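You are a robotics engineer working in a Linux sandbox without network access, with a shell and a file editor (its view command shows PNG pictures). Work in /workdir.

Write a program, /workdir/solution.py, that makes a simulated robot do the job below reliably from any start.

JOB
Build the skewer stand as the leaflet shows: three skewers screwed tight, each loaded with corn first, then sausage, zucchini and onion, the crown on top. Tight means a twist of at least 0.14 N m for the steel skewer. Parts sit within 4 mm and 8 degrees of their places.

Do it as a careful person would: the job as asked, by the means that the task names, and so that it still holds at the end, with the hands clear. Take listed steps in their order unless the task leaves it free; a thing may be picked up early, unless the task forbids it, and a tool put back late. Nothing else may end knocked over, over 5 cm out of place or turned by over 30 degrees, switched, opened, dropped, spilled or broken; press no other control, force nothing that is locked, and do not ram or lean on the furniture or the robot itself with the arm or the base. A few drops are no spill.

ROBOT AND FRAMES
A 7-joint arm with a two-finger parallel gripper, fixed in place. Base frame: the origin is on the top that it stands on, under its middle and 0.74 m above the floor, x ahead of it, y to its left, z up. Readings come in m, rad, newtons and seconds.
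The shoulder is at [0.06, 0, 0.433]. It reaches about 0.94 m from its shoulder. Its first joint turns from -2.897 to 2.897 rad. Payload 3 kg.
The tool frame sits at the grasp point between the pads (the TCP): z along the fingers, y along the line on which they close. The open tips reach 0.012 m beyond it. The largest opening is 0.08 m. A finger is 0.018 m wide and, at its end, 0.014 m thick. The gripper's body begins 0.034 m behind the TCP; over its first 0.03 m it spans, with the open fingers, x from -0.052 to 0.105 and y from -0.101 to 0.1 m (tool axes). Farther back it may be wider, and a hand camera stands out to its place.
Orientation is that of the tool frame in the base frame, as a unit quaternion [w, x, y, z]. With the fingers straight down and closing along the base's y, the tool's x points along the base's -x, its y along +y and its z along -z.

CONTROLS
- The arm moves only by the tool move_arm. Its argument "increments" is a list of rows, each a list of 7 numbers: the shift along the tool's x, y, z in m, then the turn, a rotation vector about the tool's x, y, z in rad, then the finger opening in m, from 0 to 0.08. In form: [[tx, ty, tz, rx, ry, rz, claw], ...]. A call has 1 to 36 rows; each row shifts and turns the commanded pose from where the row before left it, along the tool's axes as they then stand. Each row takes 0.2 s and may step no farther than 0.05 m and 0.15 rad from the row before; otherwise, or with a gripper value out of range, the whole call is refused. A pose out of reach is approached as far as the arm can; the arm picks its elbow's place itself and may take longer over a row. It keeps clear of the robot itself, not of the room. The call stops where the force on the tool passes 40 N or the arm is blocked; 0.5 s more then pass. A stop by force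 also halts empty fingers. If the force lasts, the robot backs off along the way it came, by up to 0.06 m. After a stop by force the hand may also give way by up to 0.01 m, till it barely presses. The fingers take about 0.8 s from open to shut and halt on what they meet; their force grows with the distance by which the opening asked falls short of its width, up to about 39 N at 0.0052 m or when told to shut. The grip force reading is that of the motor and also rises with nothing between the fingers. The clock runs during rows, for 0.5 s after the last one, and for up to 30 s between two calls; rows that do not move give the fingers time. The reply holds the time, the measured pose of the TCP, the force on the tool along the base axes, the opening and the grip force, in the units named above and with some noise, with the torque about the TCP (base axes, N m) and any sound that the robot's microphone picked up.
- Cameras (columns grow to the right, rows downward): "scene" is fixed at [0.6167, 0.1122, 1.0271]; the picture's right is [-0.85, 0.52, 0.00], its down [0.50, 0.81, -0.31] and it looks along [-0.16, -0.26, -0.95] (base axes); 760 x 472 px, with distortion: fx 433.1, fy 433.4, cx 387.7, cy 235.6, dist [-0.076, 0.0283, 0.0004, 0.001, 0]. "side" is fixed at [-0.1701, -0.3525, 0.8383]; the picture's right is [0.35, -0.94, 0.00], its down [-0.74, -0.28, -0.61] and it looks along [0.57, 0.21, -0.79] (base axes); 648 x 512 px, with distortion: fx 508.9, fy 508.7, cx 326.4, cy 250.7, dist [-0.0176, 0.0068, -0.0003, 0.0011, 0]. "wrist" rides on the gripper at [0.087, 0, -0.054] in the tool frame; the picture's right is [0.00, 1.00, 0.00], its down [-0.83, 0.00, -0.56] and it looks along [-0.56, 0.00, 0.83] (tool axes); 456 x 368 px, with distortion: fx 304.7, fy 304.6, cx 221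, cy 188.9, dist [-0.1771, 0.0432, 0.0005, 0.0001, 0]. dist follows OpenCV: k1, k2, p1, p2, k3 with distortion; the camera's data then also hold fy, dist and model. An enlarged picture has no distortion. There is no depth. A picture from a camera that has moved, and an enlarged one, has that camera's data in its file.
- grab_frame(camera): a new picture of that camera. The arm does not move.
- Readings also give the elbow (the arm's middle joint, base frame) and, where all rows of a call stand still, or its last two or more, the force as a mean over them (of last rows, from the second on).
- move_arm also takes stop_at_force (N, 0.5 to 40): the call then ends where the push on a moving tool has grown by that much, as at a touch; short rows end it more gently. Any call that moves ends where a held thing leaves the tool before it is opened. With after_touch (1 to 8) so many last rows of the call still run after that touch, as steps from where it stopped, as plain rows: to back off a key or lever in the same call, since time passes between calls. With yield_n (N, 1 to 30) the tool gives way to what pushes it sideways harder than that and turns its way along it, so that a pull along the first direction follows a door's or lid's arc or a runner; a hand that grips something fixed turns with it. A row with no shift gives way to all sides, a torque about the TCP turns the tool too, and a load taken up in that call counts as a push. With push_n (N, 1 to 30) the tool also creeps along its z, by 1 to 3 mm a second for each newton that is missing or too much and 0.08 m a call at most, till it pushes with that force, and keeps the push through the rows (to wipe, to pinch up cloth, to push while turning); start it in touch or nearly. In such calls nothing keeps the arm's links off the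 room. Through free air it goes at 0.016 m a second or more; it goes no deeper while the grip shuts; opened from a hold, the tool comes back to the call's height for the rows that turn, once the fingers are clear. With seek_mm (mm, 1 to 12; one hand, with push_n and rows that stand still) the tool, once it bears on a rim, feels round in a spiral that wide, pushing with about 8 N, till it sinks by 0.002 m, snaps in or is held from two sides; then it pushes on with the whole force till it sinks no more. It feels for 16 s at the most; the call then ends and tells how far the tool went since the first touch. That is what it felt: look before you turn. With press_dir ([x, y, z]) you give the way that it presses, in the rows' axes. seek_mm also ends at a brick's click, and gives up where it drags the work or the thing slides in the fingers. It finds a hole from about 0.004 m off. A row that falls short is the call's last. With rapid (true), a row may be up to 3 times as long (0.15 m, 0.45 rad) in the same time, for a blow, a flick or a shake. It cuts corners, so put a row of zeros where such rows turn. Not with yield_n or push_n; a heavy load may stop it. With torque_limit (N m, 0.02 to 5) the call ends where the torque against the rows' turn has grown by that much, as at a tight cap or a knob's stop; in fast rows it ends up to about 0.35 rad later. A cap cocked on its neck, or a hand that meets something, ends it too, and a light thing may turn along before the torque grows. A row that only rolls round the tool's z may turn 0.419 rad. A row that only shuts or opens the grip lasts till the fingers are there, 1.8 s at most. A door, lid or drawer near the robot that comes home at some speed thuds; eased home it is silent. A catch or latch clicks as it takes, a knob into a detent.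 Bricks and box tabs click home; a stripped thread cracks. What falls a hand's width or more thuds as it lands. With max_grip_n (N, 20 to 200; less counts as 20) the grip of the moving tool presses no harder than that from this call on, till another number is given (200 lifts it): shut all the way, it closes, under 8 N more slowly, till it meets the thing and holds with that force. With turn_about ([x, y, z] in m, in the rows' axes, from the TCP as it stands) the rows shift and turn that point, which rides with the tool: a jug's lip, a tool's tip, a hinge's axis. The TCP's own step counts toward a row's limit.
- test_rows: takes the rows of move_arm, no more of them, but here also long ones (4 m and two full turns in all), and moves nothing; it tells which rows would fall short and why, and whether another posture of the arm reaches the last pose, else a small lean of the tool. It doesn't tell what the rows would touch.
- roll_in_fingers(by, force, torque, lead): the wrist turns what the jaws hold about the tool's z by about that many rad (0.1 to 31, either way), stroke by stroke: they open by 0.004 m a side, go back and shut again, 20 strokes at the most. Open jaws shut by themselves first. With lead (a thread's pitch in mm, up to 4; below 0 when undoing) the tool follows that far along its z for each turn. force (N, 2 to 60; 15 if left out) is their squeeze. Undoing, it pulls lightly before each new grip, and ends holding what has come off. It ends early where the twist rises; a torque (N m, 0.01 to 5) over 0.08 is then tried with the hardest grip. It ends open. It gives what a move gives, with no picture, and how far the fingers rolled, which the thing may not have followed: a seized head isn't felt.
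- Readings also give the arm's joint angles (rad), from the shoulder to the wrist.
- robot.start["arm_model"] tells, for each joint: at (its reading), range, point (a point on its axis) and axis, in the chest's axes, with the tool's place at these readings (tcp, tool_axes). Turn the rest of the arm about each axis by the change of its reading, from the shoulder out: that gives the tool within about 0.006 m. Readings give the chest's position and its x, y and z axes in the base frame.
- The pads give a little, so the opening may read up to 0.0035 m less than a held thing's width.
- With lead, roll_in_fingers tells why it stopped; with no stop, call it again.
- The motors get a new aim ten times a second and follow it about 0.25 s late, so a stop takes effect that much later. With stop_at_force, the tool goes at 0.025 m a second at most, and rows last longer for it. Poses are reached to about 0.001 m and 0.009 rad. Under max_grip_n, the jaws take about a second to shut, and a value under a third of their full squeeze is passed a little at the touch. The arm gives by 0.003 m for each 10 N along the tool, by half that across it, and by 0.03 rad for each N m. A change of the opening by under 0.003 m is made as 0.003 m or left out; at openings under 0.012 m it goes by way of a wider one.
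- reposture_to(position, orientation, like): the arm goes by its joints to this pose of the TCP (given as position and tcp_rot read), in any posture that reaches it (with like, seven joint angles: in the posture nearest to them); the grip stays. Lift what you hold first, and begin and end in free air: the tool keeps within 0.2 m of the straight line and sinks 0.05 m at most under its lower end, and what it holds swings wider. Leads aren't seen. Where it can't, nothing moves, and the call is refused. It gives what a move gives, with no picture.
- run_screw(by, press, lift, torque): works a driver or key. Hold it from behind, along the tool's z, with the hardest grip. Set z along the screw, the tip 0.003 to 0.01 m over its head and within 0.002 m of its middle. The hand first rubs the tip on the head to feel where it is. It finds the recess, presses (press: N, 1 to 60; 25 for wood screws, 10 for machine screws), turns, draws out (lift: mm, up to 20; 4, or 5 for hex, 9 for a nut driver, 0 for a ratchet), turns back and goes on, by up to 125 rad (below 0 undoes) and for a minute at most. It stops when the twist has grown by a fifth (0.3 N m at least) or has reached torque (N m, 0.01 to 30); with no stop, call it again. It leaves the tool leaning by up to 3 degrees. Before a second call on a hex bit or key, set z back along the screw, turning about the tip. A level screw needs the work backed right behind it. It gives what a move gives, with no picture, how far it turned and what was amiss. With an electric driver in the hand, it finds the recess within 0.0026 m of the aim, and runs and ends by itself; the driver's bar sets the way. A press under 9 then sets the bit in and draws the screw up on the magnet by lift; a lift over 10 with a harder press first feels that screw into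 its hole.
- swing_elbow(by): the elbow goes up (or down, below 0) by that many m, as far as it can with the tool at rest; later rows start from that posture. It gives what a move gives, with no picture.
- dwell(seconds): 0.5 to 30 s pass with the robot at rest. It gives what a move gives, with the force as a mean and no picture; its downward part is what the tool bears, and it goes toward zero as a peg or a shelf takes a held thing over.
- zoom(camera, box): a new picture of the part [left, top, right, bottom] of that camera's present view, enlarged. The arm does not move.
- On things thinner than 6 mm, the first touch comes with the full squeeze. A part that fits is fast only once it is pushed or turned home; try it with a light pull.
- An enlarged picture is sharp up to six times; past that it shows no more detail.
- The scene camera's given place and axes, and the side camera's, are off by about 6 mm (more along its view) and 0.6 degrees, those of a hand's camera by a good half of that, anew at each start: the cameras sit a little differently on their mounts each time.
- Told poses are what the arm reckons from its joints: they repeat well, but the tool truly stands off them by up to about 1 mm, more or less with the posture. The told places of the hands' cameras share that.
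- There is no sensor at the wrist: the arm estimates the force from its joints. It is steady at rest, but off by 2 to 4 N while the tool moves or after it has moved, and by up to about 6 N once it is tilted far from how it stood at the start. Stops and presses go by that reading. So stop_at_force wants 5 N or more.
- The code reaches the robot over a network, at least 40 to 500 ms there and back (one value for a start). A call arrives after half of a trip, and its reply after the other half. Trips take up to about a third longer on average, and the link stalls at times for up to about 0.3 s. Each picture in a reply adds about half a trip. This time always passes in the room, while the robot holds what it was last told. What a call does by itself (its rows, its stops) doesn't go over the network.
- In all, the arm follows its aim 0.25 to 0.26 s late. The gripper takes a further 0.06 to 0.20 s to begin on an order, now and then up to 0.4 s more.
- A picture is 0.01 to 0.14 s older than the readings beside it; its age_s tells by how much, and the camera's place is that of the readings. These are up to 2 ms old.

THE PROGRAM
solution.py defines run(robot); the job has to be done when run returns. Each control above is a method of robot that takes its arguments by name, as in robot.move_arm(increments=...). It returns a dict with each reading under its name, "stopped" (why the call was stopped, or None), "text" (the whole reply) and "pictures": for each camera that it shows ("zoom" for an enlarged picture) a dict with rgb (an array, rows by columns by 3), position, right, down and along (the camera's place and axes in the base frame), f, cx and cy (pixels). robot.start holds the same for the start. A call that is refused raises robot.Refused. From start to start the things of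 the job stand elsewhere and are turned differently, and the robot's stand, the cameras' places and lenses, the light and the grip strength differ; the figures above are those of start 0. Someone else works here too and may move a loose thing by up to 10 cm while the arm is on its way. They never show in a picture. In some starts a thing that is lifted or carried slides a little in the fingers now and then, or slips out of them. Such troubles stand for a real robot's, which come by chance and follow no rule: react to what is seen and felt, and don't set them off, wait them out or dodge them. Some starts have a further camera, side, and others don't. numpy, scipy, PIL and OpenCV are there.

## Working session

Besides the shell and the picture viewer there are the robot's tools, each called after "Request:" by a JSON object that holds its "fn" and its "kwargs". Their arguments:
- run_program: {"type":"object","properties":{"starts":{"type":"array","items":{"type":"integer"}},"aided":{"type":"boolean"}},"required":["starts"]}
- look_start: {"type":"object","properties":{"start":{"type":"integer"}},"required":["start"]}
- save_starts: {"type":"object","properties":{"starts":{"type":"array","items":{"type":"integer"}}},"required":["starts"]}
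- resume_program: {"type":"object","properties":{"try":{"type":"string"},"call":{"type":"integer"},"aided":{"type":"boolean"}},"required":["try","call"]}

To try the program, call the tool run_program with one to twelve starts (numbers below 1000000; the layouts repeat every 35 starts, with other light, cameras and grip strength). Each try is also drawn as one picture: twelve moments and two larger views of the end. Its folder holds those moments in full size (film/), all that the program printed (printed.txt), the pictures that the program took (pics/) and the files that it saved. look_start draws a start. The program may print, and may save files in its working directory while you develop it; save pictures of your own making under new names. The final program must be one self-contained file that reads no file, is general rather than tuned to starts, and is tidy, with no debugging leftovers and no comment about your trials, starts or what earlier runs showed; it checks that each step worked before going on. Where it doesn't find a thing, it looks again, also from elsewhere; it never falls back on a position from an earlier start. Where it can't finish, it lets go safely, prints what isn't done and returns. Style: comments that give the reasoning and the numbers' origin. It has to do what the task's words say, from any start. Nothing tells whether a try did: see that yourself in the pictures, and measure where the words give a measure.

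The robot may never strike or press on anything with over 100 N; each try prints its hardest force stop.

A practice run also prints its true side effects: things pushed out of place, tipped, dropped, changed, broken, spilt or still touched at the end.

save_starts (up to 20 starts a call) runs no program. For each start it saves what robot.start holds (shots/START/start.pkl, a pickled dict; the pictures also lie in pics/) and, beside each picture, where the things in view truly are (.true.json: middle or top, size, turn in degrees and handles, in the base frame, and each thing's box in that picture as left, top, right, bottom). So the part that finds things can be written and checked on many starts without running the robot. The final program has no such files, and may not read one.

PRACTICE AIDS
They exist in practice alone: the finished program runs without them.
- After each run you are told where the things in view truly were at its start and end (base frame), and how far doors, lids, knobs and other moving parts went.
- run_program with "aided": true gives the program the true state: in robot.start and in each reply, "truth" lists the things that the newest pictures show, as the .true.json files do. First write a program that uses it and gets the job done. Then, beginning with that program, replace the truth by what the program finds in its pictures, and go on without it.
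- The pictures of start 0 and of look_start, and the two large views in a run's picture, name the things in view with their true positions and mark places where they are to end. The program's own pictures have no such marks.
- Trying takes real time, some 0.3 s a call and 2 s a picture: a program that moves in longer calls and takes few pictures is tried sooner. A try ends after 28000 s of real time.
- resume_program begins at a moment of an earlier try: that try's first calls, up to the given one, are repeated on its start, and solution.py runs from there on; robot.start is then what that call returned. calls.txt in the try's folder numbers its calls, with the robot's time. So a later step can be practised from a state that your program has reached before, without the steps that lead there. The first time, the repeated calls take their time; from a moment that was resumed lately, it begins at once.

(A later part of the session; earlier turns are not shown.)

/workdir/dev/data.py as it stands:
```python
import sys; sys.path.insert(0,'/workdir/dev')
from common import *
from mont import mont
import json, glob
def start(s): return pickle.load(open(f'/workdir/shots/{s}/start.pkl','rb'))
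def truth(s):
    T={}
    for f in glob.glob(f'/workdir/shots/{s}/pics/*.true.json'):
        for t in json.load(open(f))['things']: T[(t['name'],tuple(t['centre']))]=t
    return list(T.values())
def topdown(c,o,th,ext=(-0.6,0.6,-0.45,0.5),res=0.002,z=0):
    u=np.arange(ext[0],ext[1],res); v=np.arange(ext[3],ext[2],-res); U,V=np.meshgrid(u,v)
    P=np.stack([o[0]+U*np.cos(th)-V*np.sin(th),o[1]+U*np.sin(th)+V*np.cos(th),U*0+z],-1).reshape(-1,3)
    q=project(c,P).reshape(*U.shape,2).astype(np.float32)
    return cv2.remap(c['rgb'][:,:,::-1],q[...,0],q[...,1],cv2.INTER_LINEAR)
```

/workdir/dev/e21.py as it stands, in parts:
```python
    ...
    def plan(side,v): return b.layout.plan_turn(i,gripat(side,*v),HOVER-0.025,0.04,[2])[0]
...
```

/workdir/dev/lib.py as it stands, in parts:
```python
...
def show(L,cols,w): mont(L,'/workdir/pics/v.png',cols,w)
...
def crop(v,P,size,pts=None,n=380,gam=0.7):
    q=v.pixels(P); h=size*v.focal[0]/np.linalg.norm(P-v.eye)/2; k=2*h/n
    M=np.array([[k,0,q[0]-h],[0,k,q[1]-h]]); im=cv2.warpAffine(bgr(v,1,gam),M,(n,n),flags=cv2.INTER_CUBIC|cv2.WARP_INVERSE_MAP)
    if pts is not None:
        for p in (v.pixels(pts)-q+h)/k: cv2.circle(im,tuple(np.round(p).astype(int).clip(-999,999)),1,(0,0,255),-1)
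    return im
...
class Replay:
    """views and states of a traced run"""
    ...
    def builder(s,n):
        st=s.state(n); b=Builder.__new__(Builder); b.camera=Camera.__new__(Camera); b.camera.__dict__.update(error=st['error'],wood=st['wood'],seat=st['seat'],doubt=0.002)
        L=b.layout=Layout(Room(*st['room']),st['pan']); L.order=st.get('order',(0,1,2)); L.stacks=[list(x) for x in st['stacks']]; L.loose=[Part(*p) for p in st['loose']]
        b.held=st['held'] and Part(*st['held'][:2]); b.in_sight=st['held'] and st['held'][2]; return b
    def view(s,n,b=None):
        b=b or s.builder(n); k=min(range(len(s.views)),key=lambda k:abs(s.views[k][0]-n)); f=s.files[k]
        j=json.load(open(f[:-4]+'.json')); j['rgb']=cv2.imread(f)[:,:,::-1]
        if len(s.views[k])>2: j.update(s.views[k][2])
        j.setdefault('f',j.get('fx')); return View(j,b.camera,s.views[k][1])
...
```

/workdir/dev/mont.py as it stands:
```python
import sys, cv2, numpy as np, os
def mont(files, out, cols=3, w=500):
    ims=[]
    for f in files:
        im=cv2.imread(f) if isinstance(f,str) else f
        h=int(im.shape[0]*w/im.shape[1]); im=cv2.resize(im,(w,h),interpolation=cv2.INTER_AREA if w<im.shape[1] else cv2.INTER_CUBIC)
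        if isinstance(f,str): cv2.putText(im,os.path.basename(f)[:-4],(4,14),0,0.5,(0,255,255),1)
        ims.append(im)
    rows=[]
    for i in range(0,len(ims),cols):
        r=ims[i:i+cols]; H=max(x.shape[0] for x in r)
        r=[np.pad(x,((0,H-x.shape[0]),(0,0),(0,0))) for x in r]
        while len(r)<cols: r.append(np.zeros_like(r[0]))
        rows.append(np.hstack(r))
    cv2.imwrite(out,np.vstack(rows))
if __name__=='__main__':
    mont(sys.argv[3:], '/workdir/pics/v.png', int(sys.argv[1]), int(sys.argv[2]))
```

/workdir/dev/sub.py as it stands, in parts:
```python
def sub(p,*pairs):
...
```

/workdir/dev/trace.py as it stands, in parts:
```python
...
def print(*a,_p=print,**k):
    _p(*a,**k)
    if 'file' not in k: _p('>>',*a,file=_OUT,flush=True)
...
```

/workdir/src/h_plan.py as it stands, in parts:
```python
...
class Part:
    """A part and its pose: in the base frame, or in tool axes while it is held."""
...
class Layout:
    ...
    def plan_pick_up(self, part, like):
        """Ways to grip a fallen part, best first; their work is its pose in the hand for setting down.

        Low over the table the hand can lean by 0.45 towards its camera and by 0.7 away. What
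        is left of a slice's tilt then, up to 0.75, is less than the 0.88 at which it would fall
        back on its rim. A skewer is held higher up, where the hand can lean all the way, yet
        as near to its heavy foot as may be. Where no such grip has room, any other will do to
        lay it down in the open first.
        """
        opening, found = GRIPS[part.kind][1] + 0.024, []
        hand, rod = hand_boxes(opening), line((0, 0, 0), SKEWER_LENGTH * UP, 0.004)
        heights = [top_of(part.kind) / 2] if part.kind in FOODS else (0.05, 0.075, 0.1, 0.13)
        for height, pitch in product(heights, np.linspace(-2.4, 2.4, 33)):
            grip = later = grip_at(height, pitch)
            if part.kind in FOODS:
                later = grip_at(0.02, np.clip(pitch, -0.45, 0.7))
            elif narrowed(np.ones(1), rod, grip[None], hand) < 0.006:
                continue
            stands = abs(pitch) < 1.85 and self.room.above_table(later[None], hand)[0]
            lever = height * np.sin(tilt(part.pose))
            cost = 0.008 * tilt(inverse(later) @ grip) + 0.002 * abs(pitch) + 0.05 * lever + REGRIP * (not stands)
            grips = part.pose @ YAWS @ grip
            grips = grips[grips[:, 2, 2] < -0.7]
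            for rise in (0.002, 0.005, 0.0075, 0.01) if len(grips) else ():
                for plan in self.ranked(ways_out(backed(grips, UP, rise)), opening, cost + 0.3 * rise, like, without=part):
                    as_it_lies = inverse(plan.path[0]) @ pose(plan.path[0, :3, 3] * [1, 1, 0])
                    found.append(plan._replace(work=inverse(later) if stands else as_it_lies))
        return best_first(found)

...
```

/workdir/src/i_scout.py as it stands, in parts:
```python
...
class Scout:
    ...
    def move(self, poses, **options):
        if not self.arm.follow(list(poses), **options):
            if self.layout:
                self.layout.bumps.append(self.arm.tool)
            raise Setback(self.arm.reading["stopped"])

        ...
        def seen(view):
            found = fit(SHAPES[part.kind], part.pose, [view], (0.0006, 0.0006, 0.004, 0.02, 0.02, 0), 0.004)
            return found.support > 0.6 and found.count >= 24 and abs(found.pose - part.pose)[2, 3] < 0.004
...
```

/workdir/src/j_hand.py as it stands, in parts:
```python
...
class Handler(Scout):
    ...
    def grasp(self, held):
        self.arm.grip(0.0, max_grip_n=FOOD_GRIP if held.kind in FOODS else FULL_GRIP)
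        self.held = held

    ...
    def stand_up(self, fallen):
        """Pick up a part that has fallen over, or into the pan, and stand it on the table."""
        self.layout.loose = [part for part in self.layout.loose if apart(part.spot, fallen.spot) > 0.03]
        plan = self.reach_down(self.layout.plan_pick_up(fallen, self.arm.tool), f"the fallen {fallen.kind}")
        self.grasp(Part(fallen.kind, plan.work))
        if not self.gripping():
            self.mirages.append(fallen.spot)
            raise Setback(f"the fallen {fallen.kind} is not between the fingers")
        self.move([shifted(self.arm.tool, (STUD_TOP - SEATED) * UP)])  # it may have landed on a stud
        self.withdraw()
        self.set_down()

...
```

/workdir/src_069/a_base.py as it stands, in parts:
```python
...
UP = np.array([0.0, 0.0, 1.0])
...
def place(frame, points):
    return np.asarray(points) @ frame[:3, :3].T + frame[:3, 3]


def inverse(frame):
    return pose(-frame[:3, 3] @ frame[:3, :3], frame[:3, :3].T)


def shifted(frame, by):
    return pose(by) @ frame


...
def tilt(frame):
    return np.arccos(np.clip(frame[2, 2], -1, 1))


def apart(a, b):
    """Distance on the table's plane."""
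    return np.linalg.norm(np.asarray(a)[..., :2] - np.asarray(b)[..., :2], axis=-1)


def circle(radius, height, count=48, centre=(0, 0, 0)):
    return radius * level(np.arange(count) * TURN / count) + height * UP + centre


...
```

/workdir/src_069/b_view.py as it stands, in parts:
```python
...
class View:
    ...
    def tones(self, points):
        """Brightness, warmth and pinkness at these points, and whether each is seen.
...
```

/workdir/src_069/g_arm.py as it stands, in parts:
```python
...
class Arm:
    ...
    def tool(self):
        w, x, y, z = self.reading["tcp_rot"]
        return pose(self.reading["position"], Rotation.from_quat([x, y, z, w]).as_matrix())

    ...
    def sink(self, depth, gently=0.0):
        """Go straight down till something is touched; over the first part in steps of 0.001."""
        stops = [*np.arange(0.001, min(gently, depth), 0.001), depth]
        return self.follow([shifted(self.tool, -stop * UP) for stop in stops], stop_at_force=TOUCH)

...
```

Request:
{"fn": "run_program", "kwargs": {"starts": [120,121,122,123,124,125,126,127], "aided": true}}

```text
start 120: the program ran to its end; ended at 865 s after 345 calls; force stops 0; side effects: none; picture: runs/070_start120/film.png
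truly, at the start (base frame, m): skewer pan middle [0.349, -0.094, 0.013], turned -134.0 degrees; corn wheel middle [0.583, -0.057, 0.023], turned -138.0 degrees; sausage slice middle [0.37, 0.116, 0.019], turned -148.0 degrees; zucchini slice middle [0.8, -0.018, 0.011], turned 23.0 degrees; onion slice middle [0.675, 0.138, 0.012], turned -149.0 degrees; corn wheel middle [0.327, 0.255, 0.014], turned -4.0 degrees; sausage slice middle [0.52, -0.014, 0.022], turned 96.0 degrees; zucchini slice middle [0.532, -0.111, 0.02], turned -25.0 degrees; onion slice middle [0.48, -0.163, 0.012], turned -133.0 degrees; corn wheel middle [0.524, 0.172, 0.023], turned -6.0 degrees; sausage slice middle [0.276, 0.036, 0.013], turned 50.0 degrees; zucchini slice middle [0.574, 0.246, 0.011], turned 26.0 degrees; onion slice middle [0.728, -0.103, 0.012], turned 165.0 degrees; skewer crown middle [0.158, -0.248, 0.017], turned -129.0 degrees; steel skewer middle [0.389, -0.239, 0.078], turned -153.0 degrees; steel skewer middle [0.298, -0.33, 0.078], turned -157.0 degrees
truly, at the end (base frame, m): skewer pan middle [0.349, -0.093, 0.013], turned -137.0 degrees; corn wheel middle [0.583, -0.057, 0.023], turned -138.0 degrees; sausage slice middle [0.37, 0.116, 0.019], turned -148.0 degrees; zucchini slice middle [0.8, -0.018, 0.011], turned 23.0 degrees; onion slice middle [0.675, 0.138, 0.012], turned -149.0 degrees; corn wheel middle [0.327, 0.255, 0.014], turned -4.0 degrees; sausage slice middle [0.52, -0.014, 0.022], turned 96.0 degrees; zucchini slice middle [0.532, -0.111, 0.02], turned -25.0 degrees; onion slice middle [0.48, -0.163, 0.012], turned -133.0 degrees; corn wheel middle [0.524, 0.172, 0.023], turned -6.0 degrees; sausage slice middle [0.276, 0.036, 0.013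], turned 50.0 degrees; zucchini slice middle [0.574, 0.246, 0.011], turned 26.0 degrees; onion slice middle [0.728, -0.103, 0.012], turned 165.0 degrees; skewer crown middle [0.158, -0.248, 0.017], turned -129.0 degrees; steel skewer middle [0.369, -0.061, 0.092], turned -64.0 degrees; steel skewer middle [0.316, -0.111, 0.092], turned -131.0 degrees
Try 1 to screw on skewer 1 failed: dropped on purpose at 2 of 14
Try 1 to screw on skewer 2 failed: dropped on purpose at 8 of 26
Try 1 to screw on skewer 3 failed: dropped on purpose at 3 of 15
done

start 121: the program ran to its end; ended at 651 s after 261 calls; force stops 0; side effects: none; picture: runs/070_start121/film.png
truly, at the start (base frame, m): skewer pan middle [0.346, 0.316, 0.013], turned -76.0 degrees; corn wheel middle [0.23, 0.655, 0.023], turned -90.0 degrees; sausage slice middle [0.393, 0.721, 0.013], turned 151.0 degrees; zucchini slice middle [0.286, 0.536, 0.02], turned 97.0 degrees; onion slice middle [0.377, 0.625, 0.021], turned 48.0 degrees; corn wheel middle [0.419, 0.527, 0.023], turned 164.0 degrees; sausage slice middle [0.357, 0.489, 0.022], turned -119.0 degrees; zucchini slice middle [0.16, 0.389, 0.011], turned 92.0 degrees; onion slice middle [0.546, 0.602, 0.012], turned -122.0 degrees; corn wheel middle [0.026, 0.422, 0.014], turned 79.0 degrees; sausage slice middle [0.272, 0.731, 0.013], turned 89.0 degrees; zucchini slice middle [0.072, 0.545, 0.011], turned 98.0 degrees; onion slice middle [0.481, 0.717, 0.012], turned 33.0 degrees; skewer crown middle [0.235, 0.105, 0.017], turned -109.0 degrees; steel skewer middle [0.425, 0.173, 0.078], turned -73.0 degrees; steel skewer middle [0.345, 0.05, 0.078], turned -84.0 degrees
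truly, at the end (base frame, m): skewer pan middle [0.346, 0.316, 0.013], turned -76.0 degrees; corn wheel middle [0.23, 0.655, 0.023], turned -90.0 degrees; sausage slice middle [0.393, 0.721, 0.013], turned 151.0 degrees; zucchini slice middle [0.286, 0.536, 0.02], turned 97.0 degrees; onion slice middle [0.377, 0.625, 0.021], turned 48.0 degrees; corn wheel middle [0.419, 0.527, 0.023], turned 164.0 degrees; sausage slice middle [0.357, 0.489, 0.022], turned -119.0 degrees; zucchini slice middle [0.16, 0.389, 0.011], turned 92.0 degrees; onion slice middle [0.546, 0.602, 0.012], turned -122.0 degrees; corn wheel middle [0.026, 0.422, 0.014], turned 79.0 degrees; sausage slice middle [0.272, 0.731, 0.013], turned 89.0 degrees; zucchini slice middle [0.072, 0.545, 0.011], turned 98.0 degrees; onion slice middle [0.481, 0.717, 0.012], turned 33.0 degrees; skewer crown middle [0.235, 0.105, 0.017], turned -109.0 degrees; steel skewer middle [0.346, 0.278, 0.092], turned -137.0 degrees; steel skewer middle [0.398, 0.329, 0.092], turned 27.0 degrees
Try 1 to screw on skewer 1 failed: dropped on purpose at 10 of 38
Try 1 to screw on skewer 2 failed: dropped on purpose at 4 of 18
Try 1 to screw on skewer 3 failed: dropped on purpose at 1 of 17
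done

start 122: the program ran to its end; ended at 783 s after 312 calls; force stops 0; side effects: none; picture: runs/070_start122/film.png
truly, at the start (base frame, m): skewer pan middle [0.473, -0.004, 0.013], turned -126.0 degrees; corn wheel middle [0.792, 0.236, 0.014], turned 39.0 degrees; sausage slice middle [0.402, 0.216, 0.013], turned -137.0 degrees; zucchini slice middle [0.704, 0.305, 0.011], turned -138.0 degrees; onion slice middle [0.863, 0.132, 0.012], turned -110.0 degrees; corn wheel middle [0.628, 0.157, 0.023], turned -158.0 degrees; sausage slice middle [0.686, 0.085, 0.022], turned -21.0 degrees; zucchini slice middle [0.625, 0.377, 0.011], turned 29.0 degrees; onion slice middle [0.692, 0.2, 0.021], turned -19.0 degrees; corn wheel middle [0.331, 0.073, 0.014], turned -79.0 degrees; sausage slice middle [0.634, 0.058, 0.022], turned -47.0 degrees; zucchini slice middle [0.499, 0.35, 0.011], turned -31.0 degrees; onion slice middle [0.84, 0.015, 0.012], turned 154.0 degrees; skewer crown middle [0.32, -0.115, 0.017], turned -140.0 degrees; steel skewer middle [0.44, -0.165, 0.078], turned -156.0 degrees; steel skewer middle [0.365, -0.208, 0.078], turned -109.0 degrees
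truly, at the end (base frame, m): skewer pan middle [0.474, -0.004, 0.013], turned -125.0 degrees; corn wheel middle [0.792, 0.236, 0.014], turned 39.0 degrees; sausage slice middle [0.402, 0.216, 0.013], turned -137.0 degrees; zucchini slice middle [0.704, 0.305, 0.011], turned -138.0 degrees; onion slice middle [0.863, 0.132, 0.012], turned -110.0 degrees; corn wheel middle [0.628, 0.157, 0.023], turned -158.0 degrees; sausage slice middle [0.686, 0.085, 0.022], turned -21.0 degrees; zucchini slice middle [0.625, 0.377, 0.011], turned 29.0 degrees; onion slice middle [0.692, 0.2, 0.021], turned -19.0 degrees; corn wheel middle [0.331, 0.073, 0.014], turned -79.0 degrees; sausage slice middle [0.634, 0.058, 0.022], turned -47.0 degrees; zucchini slice middle [0.499, 0.35, 0.011], turned -31.0 degrees; onion slice middle [0.84, 0.015, 0.012], turned 154.0 degrees; skewer crown middle [0.32, -0.115, 0.017], turned -140.0 degrees; steel skewer middle [0.518, -0.034, 0.092], turned -27.0 degrees; steel skewer middle [0.445, -0.028, 0.092], turned -27.0 degrees
Try 1 to screw on skewer 1 failed: dropped on purpose at 15 of 31
Try 1 to screw on skewer 2 failed: dropped on purpose at 14 of 23
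Try 1 to screw on skewer 3 failed: dropped on purpose at 9 of 23
done

start 123: the program ran to its end; ended at 930 s after 373 calls; force stops 0; side effects: sk rod2 was dropped, not set down; sk rod0 was dropped, not set down; picture: runs/070_start123/film.png
truly, at the start (base frame, m): skewer pan middle [0.282, -0.305, 0.013], turned 176.0 degrees; corn wheel middle [0.414, -0.301, 0.023], turned -175.0 degrees; sausage slice middle [0.555, -0.575, 0.013], turned -146.0 degrees; zucchini slice middle [0.67, -0.339, 0.011], turned -65.0 degrees; onion slice middle [0.664, -0.234, 0.012], turned -12.0 degrees; corn wheel middle [0.335, -0.13, 0.014], turned -114.0 degrees; sausage slice middle [0.267, -0.445, 0.013], turned -26.0 degrees; zucchini slice middle [0.412, -0.115, 0.011], turned -5.0 degrees; onion slice middle [0.545, -0.47, 0.021], turned 134.0 degrees; corn wheel middle [0.592, -0.225, 0.023], turned -158.0 degrees; sausage slice middle [0.439, -0.237, 0.022], turned -174.0 degrees; zucchini slice middle [0.332, -0.454, 0.011], turned -174.0 degrees; onion slice middle [0.43, -0.446, 0.021], turned -49.0 degrees; skewer crown middle [0.122, -0.293, 0.017], turned 179.0 degrees; steel skewer middle [0.149, -0.449, 0.078], turned 176.0 degrees; steel skewer middle [0.076, -0.404, 0.078], turned -160.0 degrees
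truly, at the end (base frame, m): skewer pan middle [0.262, -0.288, 0.013], turned 173.0 degrees; corn wheel middle [0.414, -0.301, 0.023], turned -175.0 degrees; sausage slice middle [0.555, -0.575, 0.013], turned -146.0 degrees; zucchini slice middle [0.67, -0.339, 0.011], turned -65.0 degrees; onion slice middle [0.664, -0.234, 0.012], turned -12.0 degrees; corn wheel middle [0.335, -0.13, 0.014], turned -114.0 degrees; sausage slice middle [0.267, -0.445, 0.013], turned -26.0 degrees; zucchini slice middle [0.412, -0.115, 0.011], turned -5.0 degrees; onion slice middle [0.545, -0.47, 0.021], turned 134.0 degrees; corn wheel middle [0.592, -0.225, 0.023], turned -158.0 degrees; sausage slice middle [0.439, -0.237, 0.022], turned -174.0 degrees; zucchini slice middle [0.332, -0.454, 0.011], turned -174.0 degrees; onion slice middle [0.43, -0.446, 0.021], turned -49.0 degrees; skewer crown middle [0.122, -0.293, 0.017], turned 179.0 degrees; steel skewer middle [0.299, -0.283, 0.092], turned 173.0 degrees; steel skewer middle [0.227, -0.274, 0.092], turned 2.0 degrees
draw [-0.0212  0.0212  0.    ] 0.03
Try 1 to screw on skewer 1 failed: dropped on purpose at 4 of 21
Try 2 to screw on skewer 1 failed: stopped in row 6: the held thing left the tool; the commanded pose is now the measured one
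Try 1 to screw on skewer 2 failed: dropped on purpose at 9 of 14
Try 1 to screw on skewer 3 failed: dropped on purpose at 3 of 14
Try 2 to screw on skewer 3 failed: stopped in row 8: the held thing left the tool; the commanded pose is now the measured one
done

start 124: the program ran to its end; ended at 1501 s after 501 calls; force stops 0; side effects: none; picture: runs/070_start124/film.png
truly, at the start (base frame, m): skewer pan middle [0.48, 0.046, 0.013], turned -134.0 degrees; corn wheel middle [0.482, 0.436, 0.014], turned -111.0 degrees; sausage slice middle [0.615, 0.351, 0.022], turned 74.0 degrees; zucchini slice middle [0.654, 0.302, 0.02], turned -118.0 degrees; onion slice middle [0.639, 0.178, 0.021], turned -176.0 degrees; corn wheel middle [0.516, 0.339, 0.02], turned -18.0 degrees; sausage slice middle [0.57, 0.259, 0.022], turned -132.0 degrees; zucchini slice middle [0.697, 0.387, 0.011], turned 59.0 degrees; onion slice middle [0.82, 0.122, 0.012], turned -113.0 degrees; corn wheel middle [0.762, 0.326, 0.014], turned -58.0 degrees; sausage slice middle [0.623, 0.081, 0.022], turned 120.0 degrees; zucchini slice middle [0.41, 0.334, 0.011], turned 1.0 degrees; onion slice middle [0.394, 0.157, 0.012], turned -142.0 degrees; skewer crown middle [0.223, 0.031, 0.017], turned -120.0 degrees; steel skewer middle [0.422, -0.096, 0.078], turned -152.0 degrees; steel skewer middle [0.351, -0.132, 0.078], turned -149.0 degrees
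truly, at the end (base frame, m): skewer pan middle [0.479, 0.046, 0.013], turned -135.0 degrees; corn wheel middle [0.482, 0.436, 0.014], turned -111.0 degrees; sausage slice middle [0.615, 0.351, 0.022], turned 74.0 degrees; zucchini slice middle [0.654, 0.302, 0.02], turned -118.0 degrees; onion slice middle [0.639, 0.178, 0.021], turned -176.0 degrees; corn wheel middle [0.516, 0.339, 0.02], turned -18.0 degrees; sausage slice middle [0.57, 0.259, 0.022], turned -132.0 degrees; zucchini slice middle [0.697, 0.387, 0.011], turned 59.0 degrees; onion slice middle [0.82, 0.122, 0.012], turned -113.0 degrees; corn wheel middle [0.762, 0.326, 0.014], turned -58.0 degrees; sausage slice middle [0.623, 0.081, 0.022], turned 120.0 degrees; zucchini slice middle [0.41, 0.334, 0.011], turned 1.0 degrees; onion slice middle [0.394, 0.157, 0.012], turned -142.0 degrees; skewer crown middle [0.223, 0.031, 0.017], turned -120.0 degrees; steel skewer middle [0.447, 0.027, 0.092], turned 22.0 degrees; steel skewer middle [0.517, 0.008, 0.092], turned 26.0 degrees
Try 1 to screw on skewer 1 failed: dropped on purpose at 17 of 23
Try 2 to screw on skewer 1 failed: stopped in row 5: the held thing left the tool; the commanded pose is now the measured one
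Try 3 to screw on skewer 1 failed: stopped in row 9: the held thing left the tool; the commanded pose is now the measured one
Try 1 to screw on skewer 2 failed: dropped on purpose at 1 of 17
Try 1 to screw on skewer 3 failed: dropped on purpose at 11 of 20
done

start 125: the program ran to its end; ended at 1521 s after 541 calls; force stops 0; side effects: none; picture: runs/070_start125/film.png
truly, at the start (base frame, m): skewer pan middle [0.259, -0.301, 0.013], turned 176.0 degrees; corn wheel middle [0.578, -0.539, 0.014], turned -153.0 degrees; sausage slice middle [0.511, -0.021, 0.013], turned -25.0 degrees; zucchini slice middle [0.668, -0.264, 0.011], turned -122.0 degrees; onion slice middle [0.653, -0.455, 0.012], turned -50.0 degrees; corn wheel middle [0.608, -0.08, 0.014], turned -99.0 degrees; sausage slice middle [0.667, -0.166, 0.013], turned 5.0 degrees; zucchini slice middle [0.327, -0.101, 0.011], turned -44.0 degrees; onion slice middle [0.426, -0.297, 0.021], turned -96.0 degrees; corn wheel middle [0.426, -0.38, 0.023], turned -166.0 degrees; sausage slice middle [0.254, -0.138, 0.013], turned 161.0 degrees; zucchini slice middle [0.424, -0.047, 0.011], turned 68.0 degrees; onion slice middle [0.52, -0.232, 0.021], turned -159.0 degrees; skewer crown middle [0.065, -0.23, 0.017], turned -169.0 degrees; steel skewer middle [0.114, -0.368, 0.078], turned 176.0 degrees; steel skewer middle [0.066, -0.38, 0.078], turned -176.0 degrees
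truly, at the end (base frame, m): skewer pan middle [0.258, -0.301, 0.013], turned 177.0 degrees; corn wheel middle [0.578, -0.539, 0.014], turned -153.0 degrees; sausage slice middle [0.511, -0.021, 0.013], turned -25.0 degrees; zucchini slice middle [0.668, -0.264, 0.011], turned -122.0 degrees; onion slice middle [0.653, -0.455, 0.012], turned -50.0 degrees; corn wheel middle [0.608, -0.08, 0.014], turned -99.0 degrees; sausage slice middle [0.667, -0.166, 0.013], turned 5.0 degrees; zucchini slice middle [0.327, -0.101, 0.011], turned -44.0 degrees; onion slice middle [0.426, -0.297, 0.021], turned -96.0 degrees; corn wheel middle [0.426, -0.38, 0.023], turned -165.0 degrees; sausage slice middle [0.254, -0.138, 0.013], turned 161.0 degrees; zucchini slice middle [0.424, -0.047, 0.011], turned 68.0 degrees; onion slice middle [0.52, -0.232, 0.021], turned -159.0 degrees; skewer crown middle [0.064, -0.23, 0.017], turned -168.0 degrees; steel skewer middle [0.482, -0.193, 0.087], turned 115.0 degrees; steel skewer middle [0.223, -0.289, 0.092], turned -62.0 degrees
Try 1 to screw on skewer 1 failed: dropped on purpose at 9 of 39
Try 1 to screw on skewer 2 failed: dropped on purpose at 9 of 17
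Try 1 to screw on skewer 3 failed: dropped on purpose at 10 of 23
Try 2 to screw on skewer 3 failed: no skewer is to be seen
Try 3 to screw on skewer 3 failed: no skewer is to be seen
Try 4 to screw on skewer 3 failed: no skewer is to be seen
FAILED screw on skewer 3

start 126: the program ran to its end; ended at 845 s after 367 calls; force stops 0; side effects: none; picture: runs/070_start126/film.png
truly, at the start (base frame, m): skewer pan middle [0.315, -0.322, 0.013], turned -176.0 degrees; corn wheel middle [0.545, -0.309, 0.023], turned -85.0 degrees; sausage slice middle [0.39, -0.461, 0.013], turned -17.0 degrees; zucchini slice middle [0.476, -0.358, 0.02], turned -23.0 degrees; onion slice middle [0.722, -0.372, 0.012], turned -56.0 degrees; corn wheel middle [0.597, -0.222, 0.023], turned 107.0 degrees; sausage slice middle [0.471, -0.431, 0.022], turned 169.0 degrees; zucchini slice middle [0.279, -0.133, 0.011], turned -68.0 degrees; onion slice middle [0.611, -0.486, 0.019], turned -63.0 degrees; corn wheel middle [0.466, -0.258, 0.023], turned 161.0 degrees; sausage slice middle [0.72, -0.503, 0.013], turned -27.0 degrees; zucchini slice middle [0.493, -0.124, 0.011], turned 32.0 degrees; onion slice middle [0.717, -0.28, 0.012], turned 36.0 degrees; skewer crown middle [0.11, -0.305, 0.017], turned 146.0 degrees; steel skewer middle [0.251, -0.461, 0.078], turned 175.0 degrees; steel skewer middle [0.186, -0.421, 0.078], turned 146.0 degrees
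truly, at the end (base frame, m): skewer pan middle [0.315, -0.322, 0.013], turned -176.0 degrees; corn wheel middle [0.545, -0.309, 0.023], turned -85.0 degrees; sausage slice middle [0.39, -0.461, 0.013], turned -17.0 degrees; zucchini slice middle [0.476, -0.358, 0.02], turned -23.0 degrees; onion slice middle [0.722, -0.372, 0.012], turned -56.0 degrees; corn wheel middle [0.597, -0.222, 0.023], turned 107.0 degrees; sausage slice middle [0.471, -0.431, 0.022], turned 169.0 degrees; zucchini slice middle [0.279, -0.133, 0.011], turned -68.0 degrees; onion slice middle [0.611, -0.486, 0.019], turned -63.0 degrees; corn wheel middle [0.466, -0.258, 0.023], turned 161.0 degrees; sausage slice middle [0.72, -0.503, 0.013], turned -27.0 degrees; zucchini slice middle [0.493, -0.124, 0.011], turned 32.0 degrees; onion slice middle [0.717, -0.28, 0.012], turned 36.0 degrees; skewer crown middle [0.11, -0.305, 0.017], turned 146.0 degrees; steel skewer middle [0.351, -0.31, 0.092], turned 161.0 degrees; steel skewer middle [0.319, -0.375, 0.092], turned -171.0 degrees
Try 1 to screw on skewer 1 failed: dropped on purpose at 16 of 32
Try 1 to screw on skewer 2 failed: stopped in row 4: the held thing left the tool; the commanded pose is now the measured one
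Try 2 to screw on skewer 2 failed: stopped in row 4: the held thing left the tool; the commanded pose is now the measured one
Try 3 to screw on skewer 2 failed: dropped on purpose at 3 of 28
Try 1 to screw on skewer 3 failed: dropped on purpose at 5 of 24
done

start 127: the program ran to its end; ended at 653 s after 256 calls; force stops 0; side effects: none; picture: runs/070_start127/film.png
truly, at the start (base frame, m): skewer pan middle [0.439, 0.007, 0.013], turned -130.0 degrees; corn wheel middle [0.478, 0.404, 0.014], turned -122.0 degrees; sausage slice middle [0.694, 0.21, 0.022], turned 169.0 degrees; zucchini slice middle [0.401, 0.254, 0.011], turned 136.0 degrees; onion slice middle [0.614, 0.398, 0.012], turned 101.0 degrees; corn wheel middle [0.725, 0.281, 0.014], turned 176.0 degrees; sausage slice middle [0.707, 0.055, 0.022], turned -175.0 degrees; zucchini slice middle [0.601, -0.041, 0.011], turned 72.0 degrees; onion slice middle [0.8, 0.213, 0.012], turned -116.0 degrees; corn wheel middle [0.322, 0.171, 0.014], turned -138.0 degrees; sausage slice middle [0.59, 0.283, 0.022], turned -170.0 degrees; zucchini slice middle [0.671, 0.108, 0.02], turned -34.0 degrees; onion slice middle [0.801, 0.093, 0.017], turned 59.0 degrees; skewer crown middle [0.299, -0.091, 0.017], turned -153.0 degrees; steel skewer middle [0.463, -0.164, 0.078], turned -151.0 degrees; steel skewer middle [0.371, -0.219, 0.078], turned -162.0 degrees
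truly, at the end (base frame, m): skewer pan middle [0.438, 0.007, 0.013], turned -130.0 degrees; corn wheel middle [0.468, 0.465, 0.014], turned -120.0 degrees; sausage slice middle [0.694, 0.21, 0.022], turned 169.0 degrees; zucchini slice middle [0.401, 0.254, 0.011], turned 136.0 degrees; onion slice middle [0.614, 0.398, 0.012], turned 101.0 degrees; corn wheel middle [0.725, 0.281, 0.014], turned 176.0 degrees; sausage slice middle [0.707, 0.055, 0.022], turned -175.0 degrees; zucchini slice middle [0.601, -0.041, 0.011], turned 72.0 degrees; onion slice middle [0.8, 0.213, 0.012], turned -116.0 degrees; corn wheel middle [0.322, 0.171, 0.014], turned -138.0 degrees; sausage slice middle [0.59, 0.283, 0.022], turned -170.0 degrees; zucchini slice middle [0.671, 0.108, 0.02], turned -34.0 degrees; onion slice middle [0.801, 0.093, 0.017], turned 59.0 degrees; skewer crown middle [0.299, -0.091, 0.017], turned -153.0 degrees; steel skewer middle [0.408, -0.015, 0.092], turned 74.0 degrees; steel skewer middle [0.455, 0.041, 0.092], turned -76.0 degrees
Try 1 to screw on skewer 1 failed: dropped on purpose at 10 of 32
Try 1 to screw on skewer 2 failed: dropped on purpose at 12 of 16
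Try 1 to screw on skewer 3 failed: dropped on purpose at 2 of 16
done
```

```bash
cd /workdir; for s in 123 124 126; do echo == $s; cut -c1-170 runs/070_start$s/trace.txt | grep -v 'held o\|plan gap\|elbow\|reposture\|follow_pan\|locate 2\|sink off\|] None' | head -60; done
```

```text
== 123
54/79 surveyed; seat [-1.5 -2.2 -3.8] pan [ 0.2834 -0.317 ] true-est [-2.   0.3  0. ] tilt 0 {'skewer': [1.0, 1.0, 0.9], 'corn': [1.0, 1.0, 1.0], 'sausage': [1.0, 1.0, 1.
>> draw [-0.0212  0.0212  0.    ] 0.03
78/126 SCREW_ON 0
93/150   !  heard: thud z 0.3312 F [-0.9, -0.5, 0.8]
>> Try 1 to screw on skewer 1 failed: dropped on purpose at 4 of 21
102/170   examine skewer [ 0.116 -0.423  0.014] (array([ 0.128, -0.417,  0.025]), 'tilt 97', 'true-est [ 1.3  2.4 -6.6] tilt 95')
106/190   pick up gap 10 lean 0.65 later 1.05
109/194   ! stopped in row 6: the held thing left the tool z 0.1896 F [-1.0, 1.0, 2.4]
>> Try 2 to screw on skewer 1 failed: stopped in row 6: the held thing left the tool; the commanded pose is now the measured one
120/225   examine skewer [ 0.06  -0.484  0.014] (array([ 0.064, -0.485,  0.018]), 'tilt 96', 'true-est [ 1.8  2.4 -1.2] tilt 95')
123/244   pick up gap 19 lean 0.48 later 1.20
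126/248 SET_DOWN
130/266   ! stopped in row 21: touch z 0.0528 F [2.3, 2.7, 2.8]
160/332 SCREW_ON 0
172/352   pan moved [1. 1.] 0.04 deg
177/359   ! stopped in row 13: touch z 0.1538 F [-0.1, 1.6, 1.9]
183/399   skewer [(0.092, 2.0, 0)]
183/399 SCREW_ON 1
194/416   !  heard: thud z 0.2485 F [0.7, 0.6, 1.0]
>> Try 1 to screw on skewer 2 failed: dropped on purpose at 9 of 14
203/442   examine skewer [ 0.272 -0.366  0.014] (array([ 0.265, -0.355,  0.024]), 'tilt 87', 'true-est [-90.2 138.5  63.6] tilt 0')
207/464   pick up gap 13 lean 0.48 later 1.05
210/468 SET_DOWN
215/487   ! stopped in row 20: touch z 0.0774 F [-0.1, 0.7, 3.1]
233/521 SCREW_ON 1
245/538   pan moved [-1.2  0.3] 0.14 deg
250/545   ! stopped in row 14: touch z 0.1524 F [1.5, -1.1, -2.5]
261/618   skewer []
261/618 SCREW_ON 2
272/633   !  heard: thud z 0.3309 F [0.7, 0.3, 0.5]
>> Try 1 to screw on skewer 3 failed: dropped on purpose at 3 of 14
281/660   examine skewer [ 0.482 -0.095  0.014] (array([ 0.467, -0.098,  0.019]), 'tilt 95', 'true-est [-1.6 -1.5 -2.5] tilt 95')
286/685   pick up gap 30 lean 0.53 later 1.20
289/688 SET_DOWN
291/690   ! stopped in row 8: the held thing left the tool heard: thud, thud z 0.3308 F [0.1, 1.3, 0.6]
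>> Try 2 to screw on skewer 3 failed: stopped in row 8: the held thing left the tool; the commanded pose is now the measured one
301/720   examine skewer [ 0.602 -0.124  0.014] (array([ 0.585, -0.122,  0.026]), 'tilt 100', 'true-est [ 2.2 -1.5 -4. ] tilt 95')
305/738   pick up gap 21 lean 0.10 later 0.10
308/742 SET_DOWN
312/758   ! stopped in row 24: touch z 0.0193 F [0.6, 0.1, 2.5]
322/789   examine skewer [ 0.546 -0.059  0.014] (array([ 0.544, -0.052,  0.014]), 'tilt 94', 'true-est [-0.7 -0.5  0.7] tilt 95')
325/808   pick up gap 21 lean 0.30 later 1.35
328/812 SET_DOWN
332/829   ! stopped in row 24: touch z 0.0492 F [1.1, 3.1, 3.1]
350/863 SCREW_ON 2
363/884   pan moved [1.2 1.4] 0.11 deg
367/890   ! stopped in row 13: touch z 0.1536 F [0.5, 3.2, 0.3]
373/930   skewer [(0.092, 173.0, 0)]
>> done
373/930 END real 598 cpu 70
== 124
59/113 surveyed; seat [-1.4  2.7 -2.4] pan [0.4876 0.0385] true-est [ 0.8 -0.7  0. ] tilt 0 {'skewer': [1.0, 1.0, 1.0], 'corn': [1.0, 1.0, 1.0], 'sausage': [1.0, 1.0, 1.0
59/113 SCREW_ON 0
70/140   !  heard: thud z 0.291 F [-2.1, -1.5, 0.5]
>> Try 1 to screw on skewer 1 failed: dropped on purpose at 17 of 23
79/166   examine skewer [ 0.444 -0.001  0.014] (array([0.446, 0.014, 0.021]), 'tilt 89', 'true-est [ 0.3 -3.3  1.1] tilt 89')
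82/187   pick up gap 24 lean 0.13 later 1.65
85/192 SET_DOWN
89/210   ! stopped in row 27: touch z 0.0979 F [5.6, -4.1, -0.6]
111/258 SCREW_ON 0
120/278   ! stopped in row 5: the held thing left the tool z 0.1954 F [-2.4, -3.0, -1.6]
>> Try 2 to screw on skewer 1 failed: stopped in row 5: the held thing left the tool; the commanded pose is now the measured one
137/315 SCREW_ON 0
148/337   ! stopped in row 9: the held thing left the tool heard: thud z 0.3304 F [-2.5, -4.4, -1.2]
>> Try 3 to screw on skewer 1 failed: stopped in row 9: the held thing left the tool; the commanded pose is now the measured one
157/362   examine skewer [ 0.423 -0.101  0.014] (array([ 0.424, -0.085,  0.017]), 'tilt 96', 'true-est [-0.6 -2.2  0.2] tilt 95')
160/380   pick up gap 13 lean 0.16 later 0.16
163/385 SET_DOWN
168/407   ! stopped in row 24: touch z 0.0187 F [0.0, -0.5, 0.9]
181/448   examine skewer [ 0.423 -0.349  0.014] (array([ 0.435, -0.354,  0.011]), 'tilt 92', 'true-est [-2.3  1.2 -0. ] tilt 95')
184/469   pick up gap 17 lean 0.07 later 0.07
187/474 SET_DOWN
191/491   ! stopped in row 24: touch z 0.0171 F [0.7, -1.1, 0.7]
201/522   examine skewer [ 0.42  -0.35   0.014] (array([ 0.433, -0.358,  0.011]), 'tilt 94', 'true-est [-2.7  1.4  3.1] tilt 95')
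205/545   pick up gap 13 lean 0.18 later 0.18
208/550 SET_DOWN
212/568   ! stopped in row 24: touch z 0.0172 F [-2.6, -1.3, 1.9]
223/588 SCREW_ON 0
244/629   ! stopped in row 13: touch z 0.153 F [-0.4, -1.4, -1.0]
259/715   skewer [(0.092, 22.0, 0)]
259/715 SCREW_ON 1
270/734   !  heard: thud z 0.3306 F [-1.0, -1.1, -0.3]
>> Try 1 to screw on skewer 2 failed: dropped on purpose at 1 of 17
279/761   examine skewer [ 0.344 -0.057  0.014] (array([ 0.33 , -0.057,  0.012]), 'tilt 94', 'true-est [39.7 88.4 85.3] tilt 0')
282/778   pick up gap 13 lean 0.30 later 0.30
285/783 SET_DOWN
289/802   ! stopped in row 25: touch z 0.0186 F [0.4, -1.0, 0.6]
299/828   examine skewer [0.294 0.243 0.014] (array([0.283, 0.244, 0.018]), 'tilt 95', 'true-est [  86.1 -212.1   80.7] tilt 0')
302/848   pick up gap 21 lean 0.46 later 1.20
305/854 SET_DOWN
310/876   ! stopped in row 24: touch z 0.048 F [2.6, -4.1, 1.3]
335/954   examine skewer [ 0.425 -0.344  0.009] (array([ 0.438, -0.35 ,  0.01 ]), 'tilt 94', 'true-est [-4.2  1.3  3.9] tilt 95')
339/977   pick up gap 29 lean 0.08 later 0.08
342/982 SET_DOWN
347/1001   ! stopped in row 22: touch z 0.0177 F [-1.2, -1.1, 2.3]
358/1021 SCREW_ON 1
375/1053   ! stopped in row 14: touch z 0.1532 F [-2.9, -2.0, -1.1]
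388/1134   skewer []
388/1134 SCREW_ON 2
399/1168   examine skewer [ 0.424 -0.341  0.014] (array([ 0.435, -0.345,  0.013]), 'tilt 93', 'true-est [-2.   0.4  0.8] tilt 95')
403/1191   pick up gap 17 lean 0.08 later 1.65
406/1196 SET_DOWN
412/1221   ! stopped in row 25: touch z 0.0734 F [2.2, -1.8, -1.6]
433/1271   !  heard: thud z 0.3312 F [-2.6, -2.5, -0.5]
>> Try 1 to screw on skewer 3 failed: dropped on purpose at 11 of 20
442/1302   examine skewer [0.446 0.086 0.014] (array([0.45 , 0.094, 0.022]), 'tilt 90', 'true-est [-1.4  1.9  0.6] tilt 90')
445/1324   pick up gap 9 lean 0.52 later 1.05
448/1329 SET_DOWN
452/1346   ! stopped in row 20: touch z 0.1026 F [2.6, -2.2, 0.8]
477/1419 SCREW_ON 2
494/1454   ! stopped in row 14: touch z 0.1526 F [2.9, -1.2, -1.6]
== 126
58/88 surveyed; seat [ 0.4  1.6 -0.3] pan [ 0.3162 -0.3336] true-est [-0.4 -0.1  0. ] tilt 0 {'skewer': [1.0, 1.0, 1.0], 'corn': [1.0, 1.0, 1.0], 'sausage': [1.0, 1.0, 1.
58/88 SCREW_ON 0
73/117   !  heard: thud z 0.3305 F [0.3, -1.2, -0.1]
>> Try 1 to screw on skewer 1 failed: dropped on purpose at 16 of 32
82/136   examine skewer [ 0.272 -0.375  0.014] (array([ 0.272, -0.378,  0.008]), 'tilt 0', 'true-est [ 0.3  0.5 -0.4] tilt 0')
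85/152   pick up gap 30 lean 0.30 later 0.30
88/156 SET_DOWN
92/168   ! stopped in row 22: touch z 0.1329 F [0.8, -2.0, -1.7]
118/226 SCREW_ON 0
134/253   ! stopped in row 14: touch z 0.1529 F [-0.7, 0.3, -3.3]
140/294   skewer []
140/294 SCREW_ON 1
149/306   ! stopped in row 4: the held thing left the tool z 0.194 F [0.2, 0.8, -3.6]
>> Try 1 to screw on skewer 2 failed: stopped in row 4: the held thing left the tool; the commanded pose is now the measured one
172/351 SCREW_ON 1
181/362   ! stopped in row 4: the held thing left the tool z 0.1947 F [1.1, -1.6, -2.4]
>> Try 2 to screw on skewer 2 failed: stopped in row 4: the held thing left the tool; the commanded pose is now the measured one
207/427 SCREW_ON 1
218/441   !  heard: thud z 0.3309 F [-0.1, 0.4, 0.3]
>> Try 3 to screw on skewer 2 failed: dropped on purpose at 3 of 28
227/461   examine skewer [ 0.157 -0.439  0.014] (array([ 0.172, -0.433,  0.017]), 'tilt 96', 'true-est [-1.6 -0.3 -0.5] tilt 95')
230/477   pick up gap 8 lean 0.27 later 0.27
233/481 SET_DOWN
238/506   ! stopped in row 25: touch z 0.0227 F [1.1, 1.0, 0.9]
252/539   examine skewer [ 0.456 -0.058  0.014] (array([ 0.467, -0.06 ,  0.018]), 'tilt 96', 'true-est [-1.1  0.2 -0.7] tilt 95')
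255/553   pick up gap 30 lean 0.06 later 1.65
258/557 SET_DOWN
262/574   ! stopped in row 23: touch z 0.0752 F [6.5, -3.1, 5.0]
280/605 SCREW_ON 1
297/630   ! stopped in row 13: touch z 0.1535 F [0.7, -0.1, -1.2]
308/715   skewer [(0.092, -171.0, 0)]
308/715 SCREW_ON 2
323/735   !  heard: thud z 0.3315 F [-0.4, 0.9, -1.6]
>> Try 1 to screw on skewer 3 failed: dropped on purpose at 5 of 24
344/779 SCREW_ON 2
361/804   ! stopped in row 15: touch z 0.1533 F [1.4, 2.7, -1.7]
367/845   skewer [(0.092, 161.0, 0)]
>> done
367/845 END real 549 cpu 57
```

```bash
cd /workdir/dev; grep -n "dropped" -A6 ../runs/070_start125/trace.txt | tail -9 | cut -c1-150; cat > t125.py <<'E'
from lib import *
R=Replay('070_start125'); L=[]; m=np.array([0.482,-0.193,0.027])
for n,*_ in R.views:
    if n<250: continue
    b=R.builder(n); v=R.view(n,b)
    if np.linalg.norm(v.eye-m)<0.5 and v.tones(circle(0.03,0,8,m)).seen.all():
        t=v.tones(circle(0.009,0,16,m)); o=v.tones(circle(0.02,0,16,m)); print(n,[round(float(x.mean()),2) for x in t[:3]],[round(float(x.mean()),2) for x in o[:3]]); L.append(crop(v,m,0.15,n=250))
    if len(L)==5: break
show(L,5,250)
E
python3 t125.py
```

```text
41-206/554   examine skewer [-0.018 -0.398  0.014] (array([-0.014, -0.407,  0.021]), 'tilt 97', 'true-est [268.6  47.3  80.2] tilt 0')
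--
61:>> Try 1 to screw on skewer 3 failed: dropped on purpose at 10 of 23
62-300/853   examine skewer [ 0.262 -0.219  0.014] None
63-310/892   elbow 0.73 -> 0.73 q3 -1.51 [0. 0. 0.]
64-312/896   elbow 0.89 -> 0.89 q3 -1.97 [0. 0. 0.]
65-312/896   reposture from [ 1.35  0.93 -1.97  2.57  0.9   1.22 -1.68]
66-316/909   elbow -0.22 -> -0.10 q3 0.21 [0.  0.2 0. ]
67-323/933   elbow -0.46 -> -0.04 q3 0.09 [0.3 0.  0.5]
284 [4.42, -0.56, 0.1] [4.46, -0.54, 0.08]
287 [5.17, -0.56, 0.1] [4.6, -0.53, 0.08]
300 [4.26, -0.59, 0.11] [4.31, -0.58, 0.08]
311 [4.39, -0.61, 0.1] [4.53, -0.52, 0.07]
317 [5.16, -0.58, 0.09] [4.58, -0.53, 0.08]
```

View /workdir/pics/v.png

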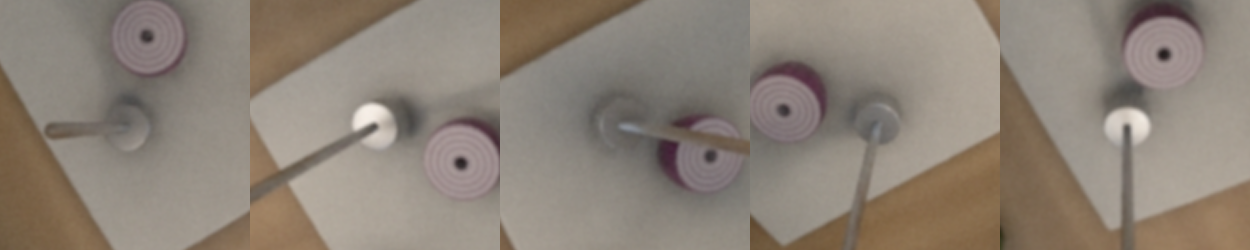

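```bash
cd /workdir; cat > /tmp/ed.py <<'E'
import sys; sys.path.insert(0,'/workdir/dev')
from sub import sub
sub('src/h_plan.py','for rise in (0.002, 0.005, 0.0075, 0.01) if len(grips) else ():','for rise in (0.002, 0.005, 0.008, 0.011, 0.014) if len(grips) else ():',
'cost + 0.3 * rise','cost + 0.2 * rise')
sub('src/j_hand.py',
'''        self.grasp(Part(fallen.kind, plan.work))
''','''        if fallen.kind == "skewer" and tilt(fallen.pose) > 0.35:
            # The camera tells the rod's height only to 0.005, so the fingertips feel their way down past it.
            depth = apart(place(inverse(fallen.pose), self.arm.tool[:3, 3]), (0, 0)) + 0.004
            if not self.arm.sink(depth, gently=depth):
                self.move([shifted(self.arm.tool, 0.001 * UP)])
        self.grasp(Part(fallen.kind, plan.work))
''')
E
python3 /tmp/ed.py; cat dev/e40.json; cat dev/rig.py; ls runs | grep 064
```

```text
["059_start63", 273, 0.0]
def restore(robot,run,n):
    S,_,C=pickle.load(open(f'/workdir/runs/{run}/states.pkl','rb')); k=max(k for k in S if k<=n); st=S[k]
    if st['held']: at=[c[3] for c in C if c[0]<=k and c[3] is not None][-1]; st['loose']=[p for p in st['loose'] if p[0]!=st['held'][0] or apart(p[1][:3,3],at)>0.015]
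    b=Builder.__new__(Builder); b.robot=robot; b.arm=Arm(robot); b.camera=Camera.__new__(Camera); b.camera.__dict__.update(error=st['error'],wood=st['wood'],seat=st['seat'],doubt=0.002)
    L=b.layout=Layout(Room(*st['room']),st['pan']); L.order=st.get('order',(0,1,2)); L.stacks=[list(x) for x in st['stacks']]; L.loose=[Part(*p) for p in st['loose']]
    b.held=st['held'] and Part(*st['held'][:2]); b.in_sight=st['held'] and st['held'][2]; b.surveyed=True; b.way_out=[]; b.mirages=[]; b.to_spin=0
    if b.held: b.arm.opening=0.0
    return b
def yaw(b,i,ref):
    T=b.robot.grab_frame(camera='scene')['truth']
    f=lambda T:[t['yaw'] for t in T if t['name']=='steel skewer' and apart(t['centre'],b.layout.stud(i)[:3,3])<0.02]
    if not f(T): T=T+b.robot.grab_frame(camera='wrist')['truth']
    s=f(T); p=[t for t in T if t['name']=='skewer pan'][0]
    return (int(wrap(ref-(s[0]-p['yaw']),360)) if s else None),p['centre'][:2],p['yaw']
def gripat(side,roll,lean,h,x,z):
    turn = Rotation.align_vectors([UP, (1, 0, 0)], [unit(np.array([lean, roll * side, -1])), (1, 0, 0)],weights=[np.inf, 1])[0].as_matrix()
    return pose(h * UP, turn) @ pose((-x, 0, -z))
def gripuv(side,roll,lean,u,v,w=0):
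    return shifted(gripat(side,roll,lean,0,0,0),(u*1e-3,w*1e-3,v*1e-3))
class Rig:
    def __init__(s,robot,run,n,i,ref,N=200):
        s.b=b=restore(robot,run,n); s.a=b.arm; s.i=i; s.ref=ref; s.N=N
        s.p=b.layout.plan_tighten(i)[0]; b.reach_down([s.p],'foot'); s.frame=s.p.path[0]@inverse(gripat(1,0.13,0.75,0.025,0,0.0105))
    def Y(s): return yaw(s.b,s.i,s.ref)
    def stroke(s,start,ang,step=0.07,**k):
        a=s.a; a.grip(0.0,max_grip_n=s.N); s.o=a.reading['opening']
        a.send(a.rows(s.b.turning(s.i,start,ang,step)),**k); a.grip(0.04); s.b.move([start])
    def loosen(s,start):
        L=s.b.turning(s.i,start,0.26)[-1]; s.b.move([L]); y=s.y
        for _ in range(5):
            if y<-19: break
            s.stroke(L,-min(0.26,np.radians(y+25))); y=s.Y()[0]
        s.y=y
    y=-24
    def test(s,tag,grip,n=3,back=None,**k):
        s.loosen(s.frame@back if back is not None else s.p.path[0]); y0=s.y; start=s.frame@grip
        if not s.a.follow([start],stop_at_force=8): print(tag,'touch'); s.b.move([s.p.path[0]]); return
        for _ in range(n): s.stroke(start,0.26,**k)
        y=s.Y(); s.y=y[0]; print(tag,y0,'->',y[0],'o %.1f'%(s.o*1e3))
class Rig2:
    def __init__(s,robot,run,n,i,ref,N=200):
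        s.b=restore(robot,run,n); s.a=s.b.arm; s.i=i; s.ref=ref; s.N=N; s.y=s.Y()[0]
    def Y(s): return yaw(s.b,s.i,s.ref)
    def at(s,deg): return s.b.turning(s.i,s.start,np.radians(deg)+1e-9)[-1]
    def reach(s,grip,sweep=6):
        b=s.b; y=s.Y(); b.layout.pan=shifted(b.layout.pan,np.r_[np.subtract(y[1],s.p0),0]) if hasattr(s,'p0') and apart(y[1],s.p0)>0.0015 else b.layout.pan
        if not hasattr(s,'p0') or apart(y[1],s.p0)>0.0015: s.p0=y[1]
        p=b.layout.plan_turn(s.i,grip,HOVER-0.025,0.04,[sweep])[0]; b.reach_down([p],'foot'); s.start=p.path[0]; s.pos=0; return p
    def go(s,deg,step=0.13,**k):
        if abs(deg-s.pos)>1e-6: s.b.move([s.at(d) for d in np.linspace(s.pos,deg,2+int(abs(np.radians(deg-s.pos))/step))[1:]],**k); s.pos=deg
    def stroke(s,a,b,step=0.07,**k):
        s.go(a); s.a.grip(0.0,max_grip_n=s.N); s.go(b,step,**k); s.a.grip(0.04); s.y=s.Y()[0]; return s.y
    def loosen(s):
        if s.y<-16: return
        s.reach(gripuv(-1,0.13,0.75,-3,30))
        L=[]
        for a,b in ((45,20),(25,0),(35,10),(45,0),(40,0),(35,0),(45,0),(40,0),(35,0),(45,0),(40,0),(35,0)):
            if s.y<-16: break
            L.append(s.stroke(a,b,0.14))
        _say(s.b.robot,'  loosened',L); L[-1]>-16 and print('stuck')
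        s.go(0); s.b.withdraw()
    def test(s,tag,strokes,grip=None,**k):
        s.loosen(); L=[s.y]; p=s.reach(gripuv(1,0.13,0.75,-6.3,33.4) if grip is None else grip)
        L+=[s.stroke(*x,**k) for x in strokes]; print(tag,L,s.Y()[1:],'gap %.0f'%(p.gap*1e3)); s.go(0); s.b.withdraw()
064_start100
064_start101
064_start102
064_start103
064_start104
064_start105
064_start106
064_start107
064_start108
064_start109
064_start110
064_start111
```

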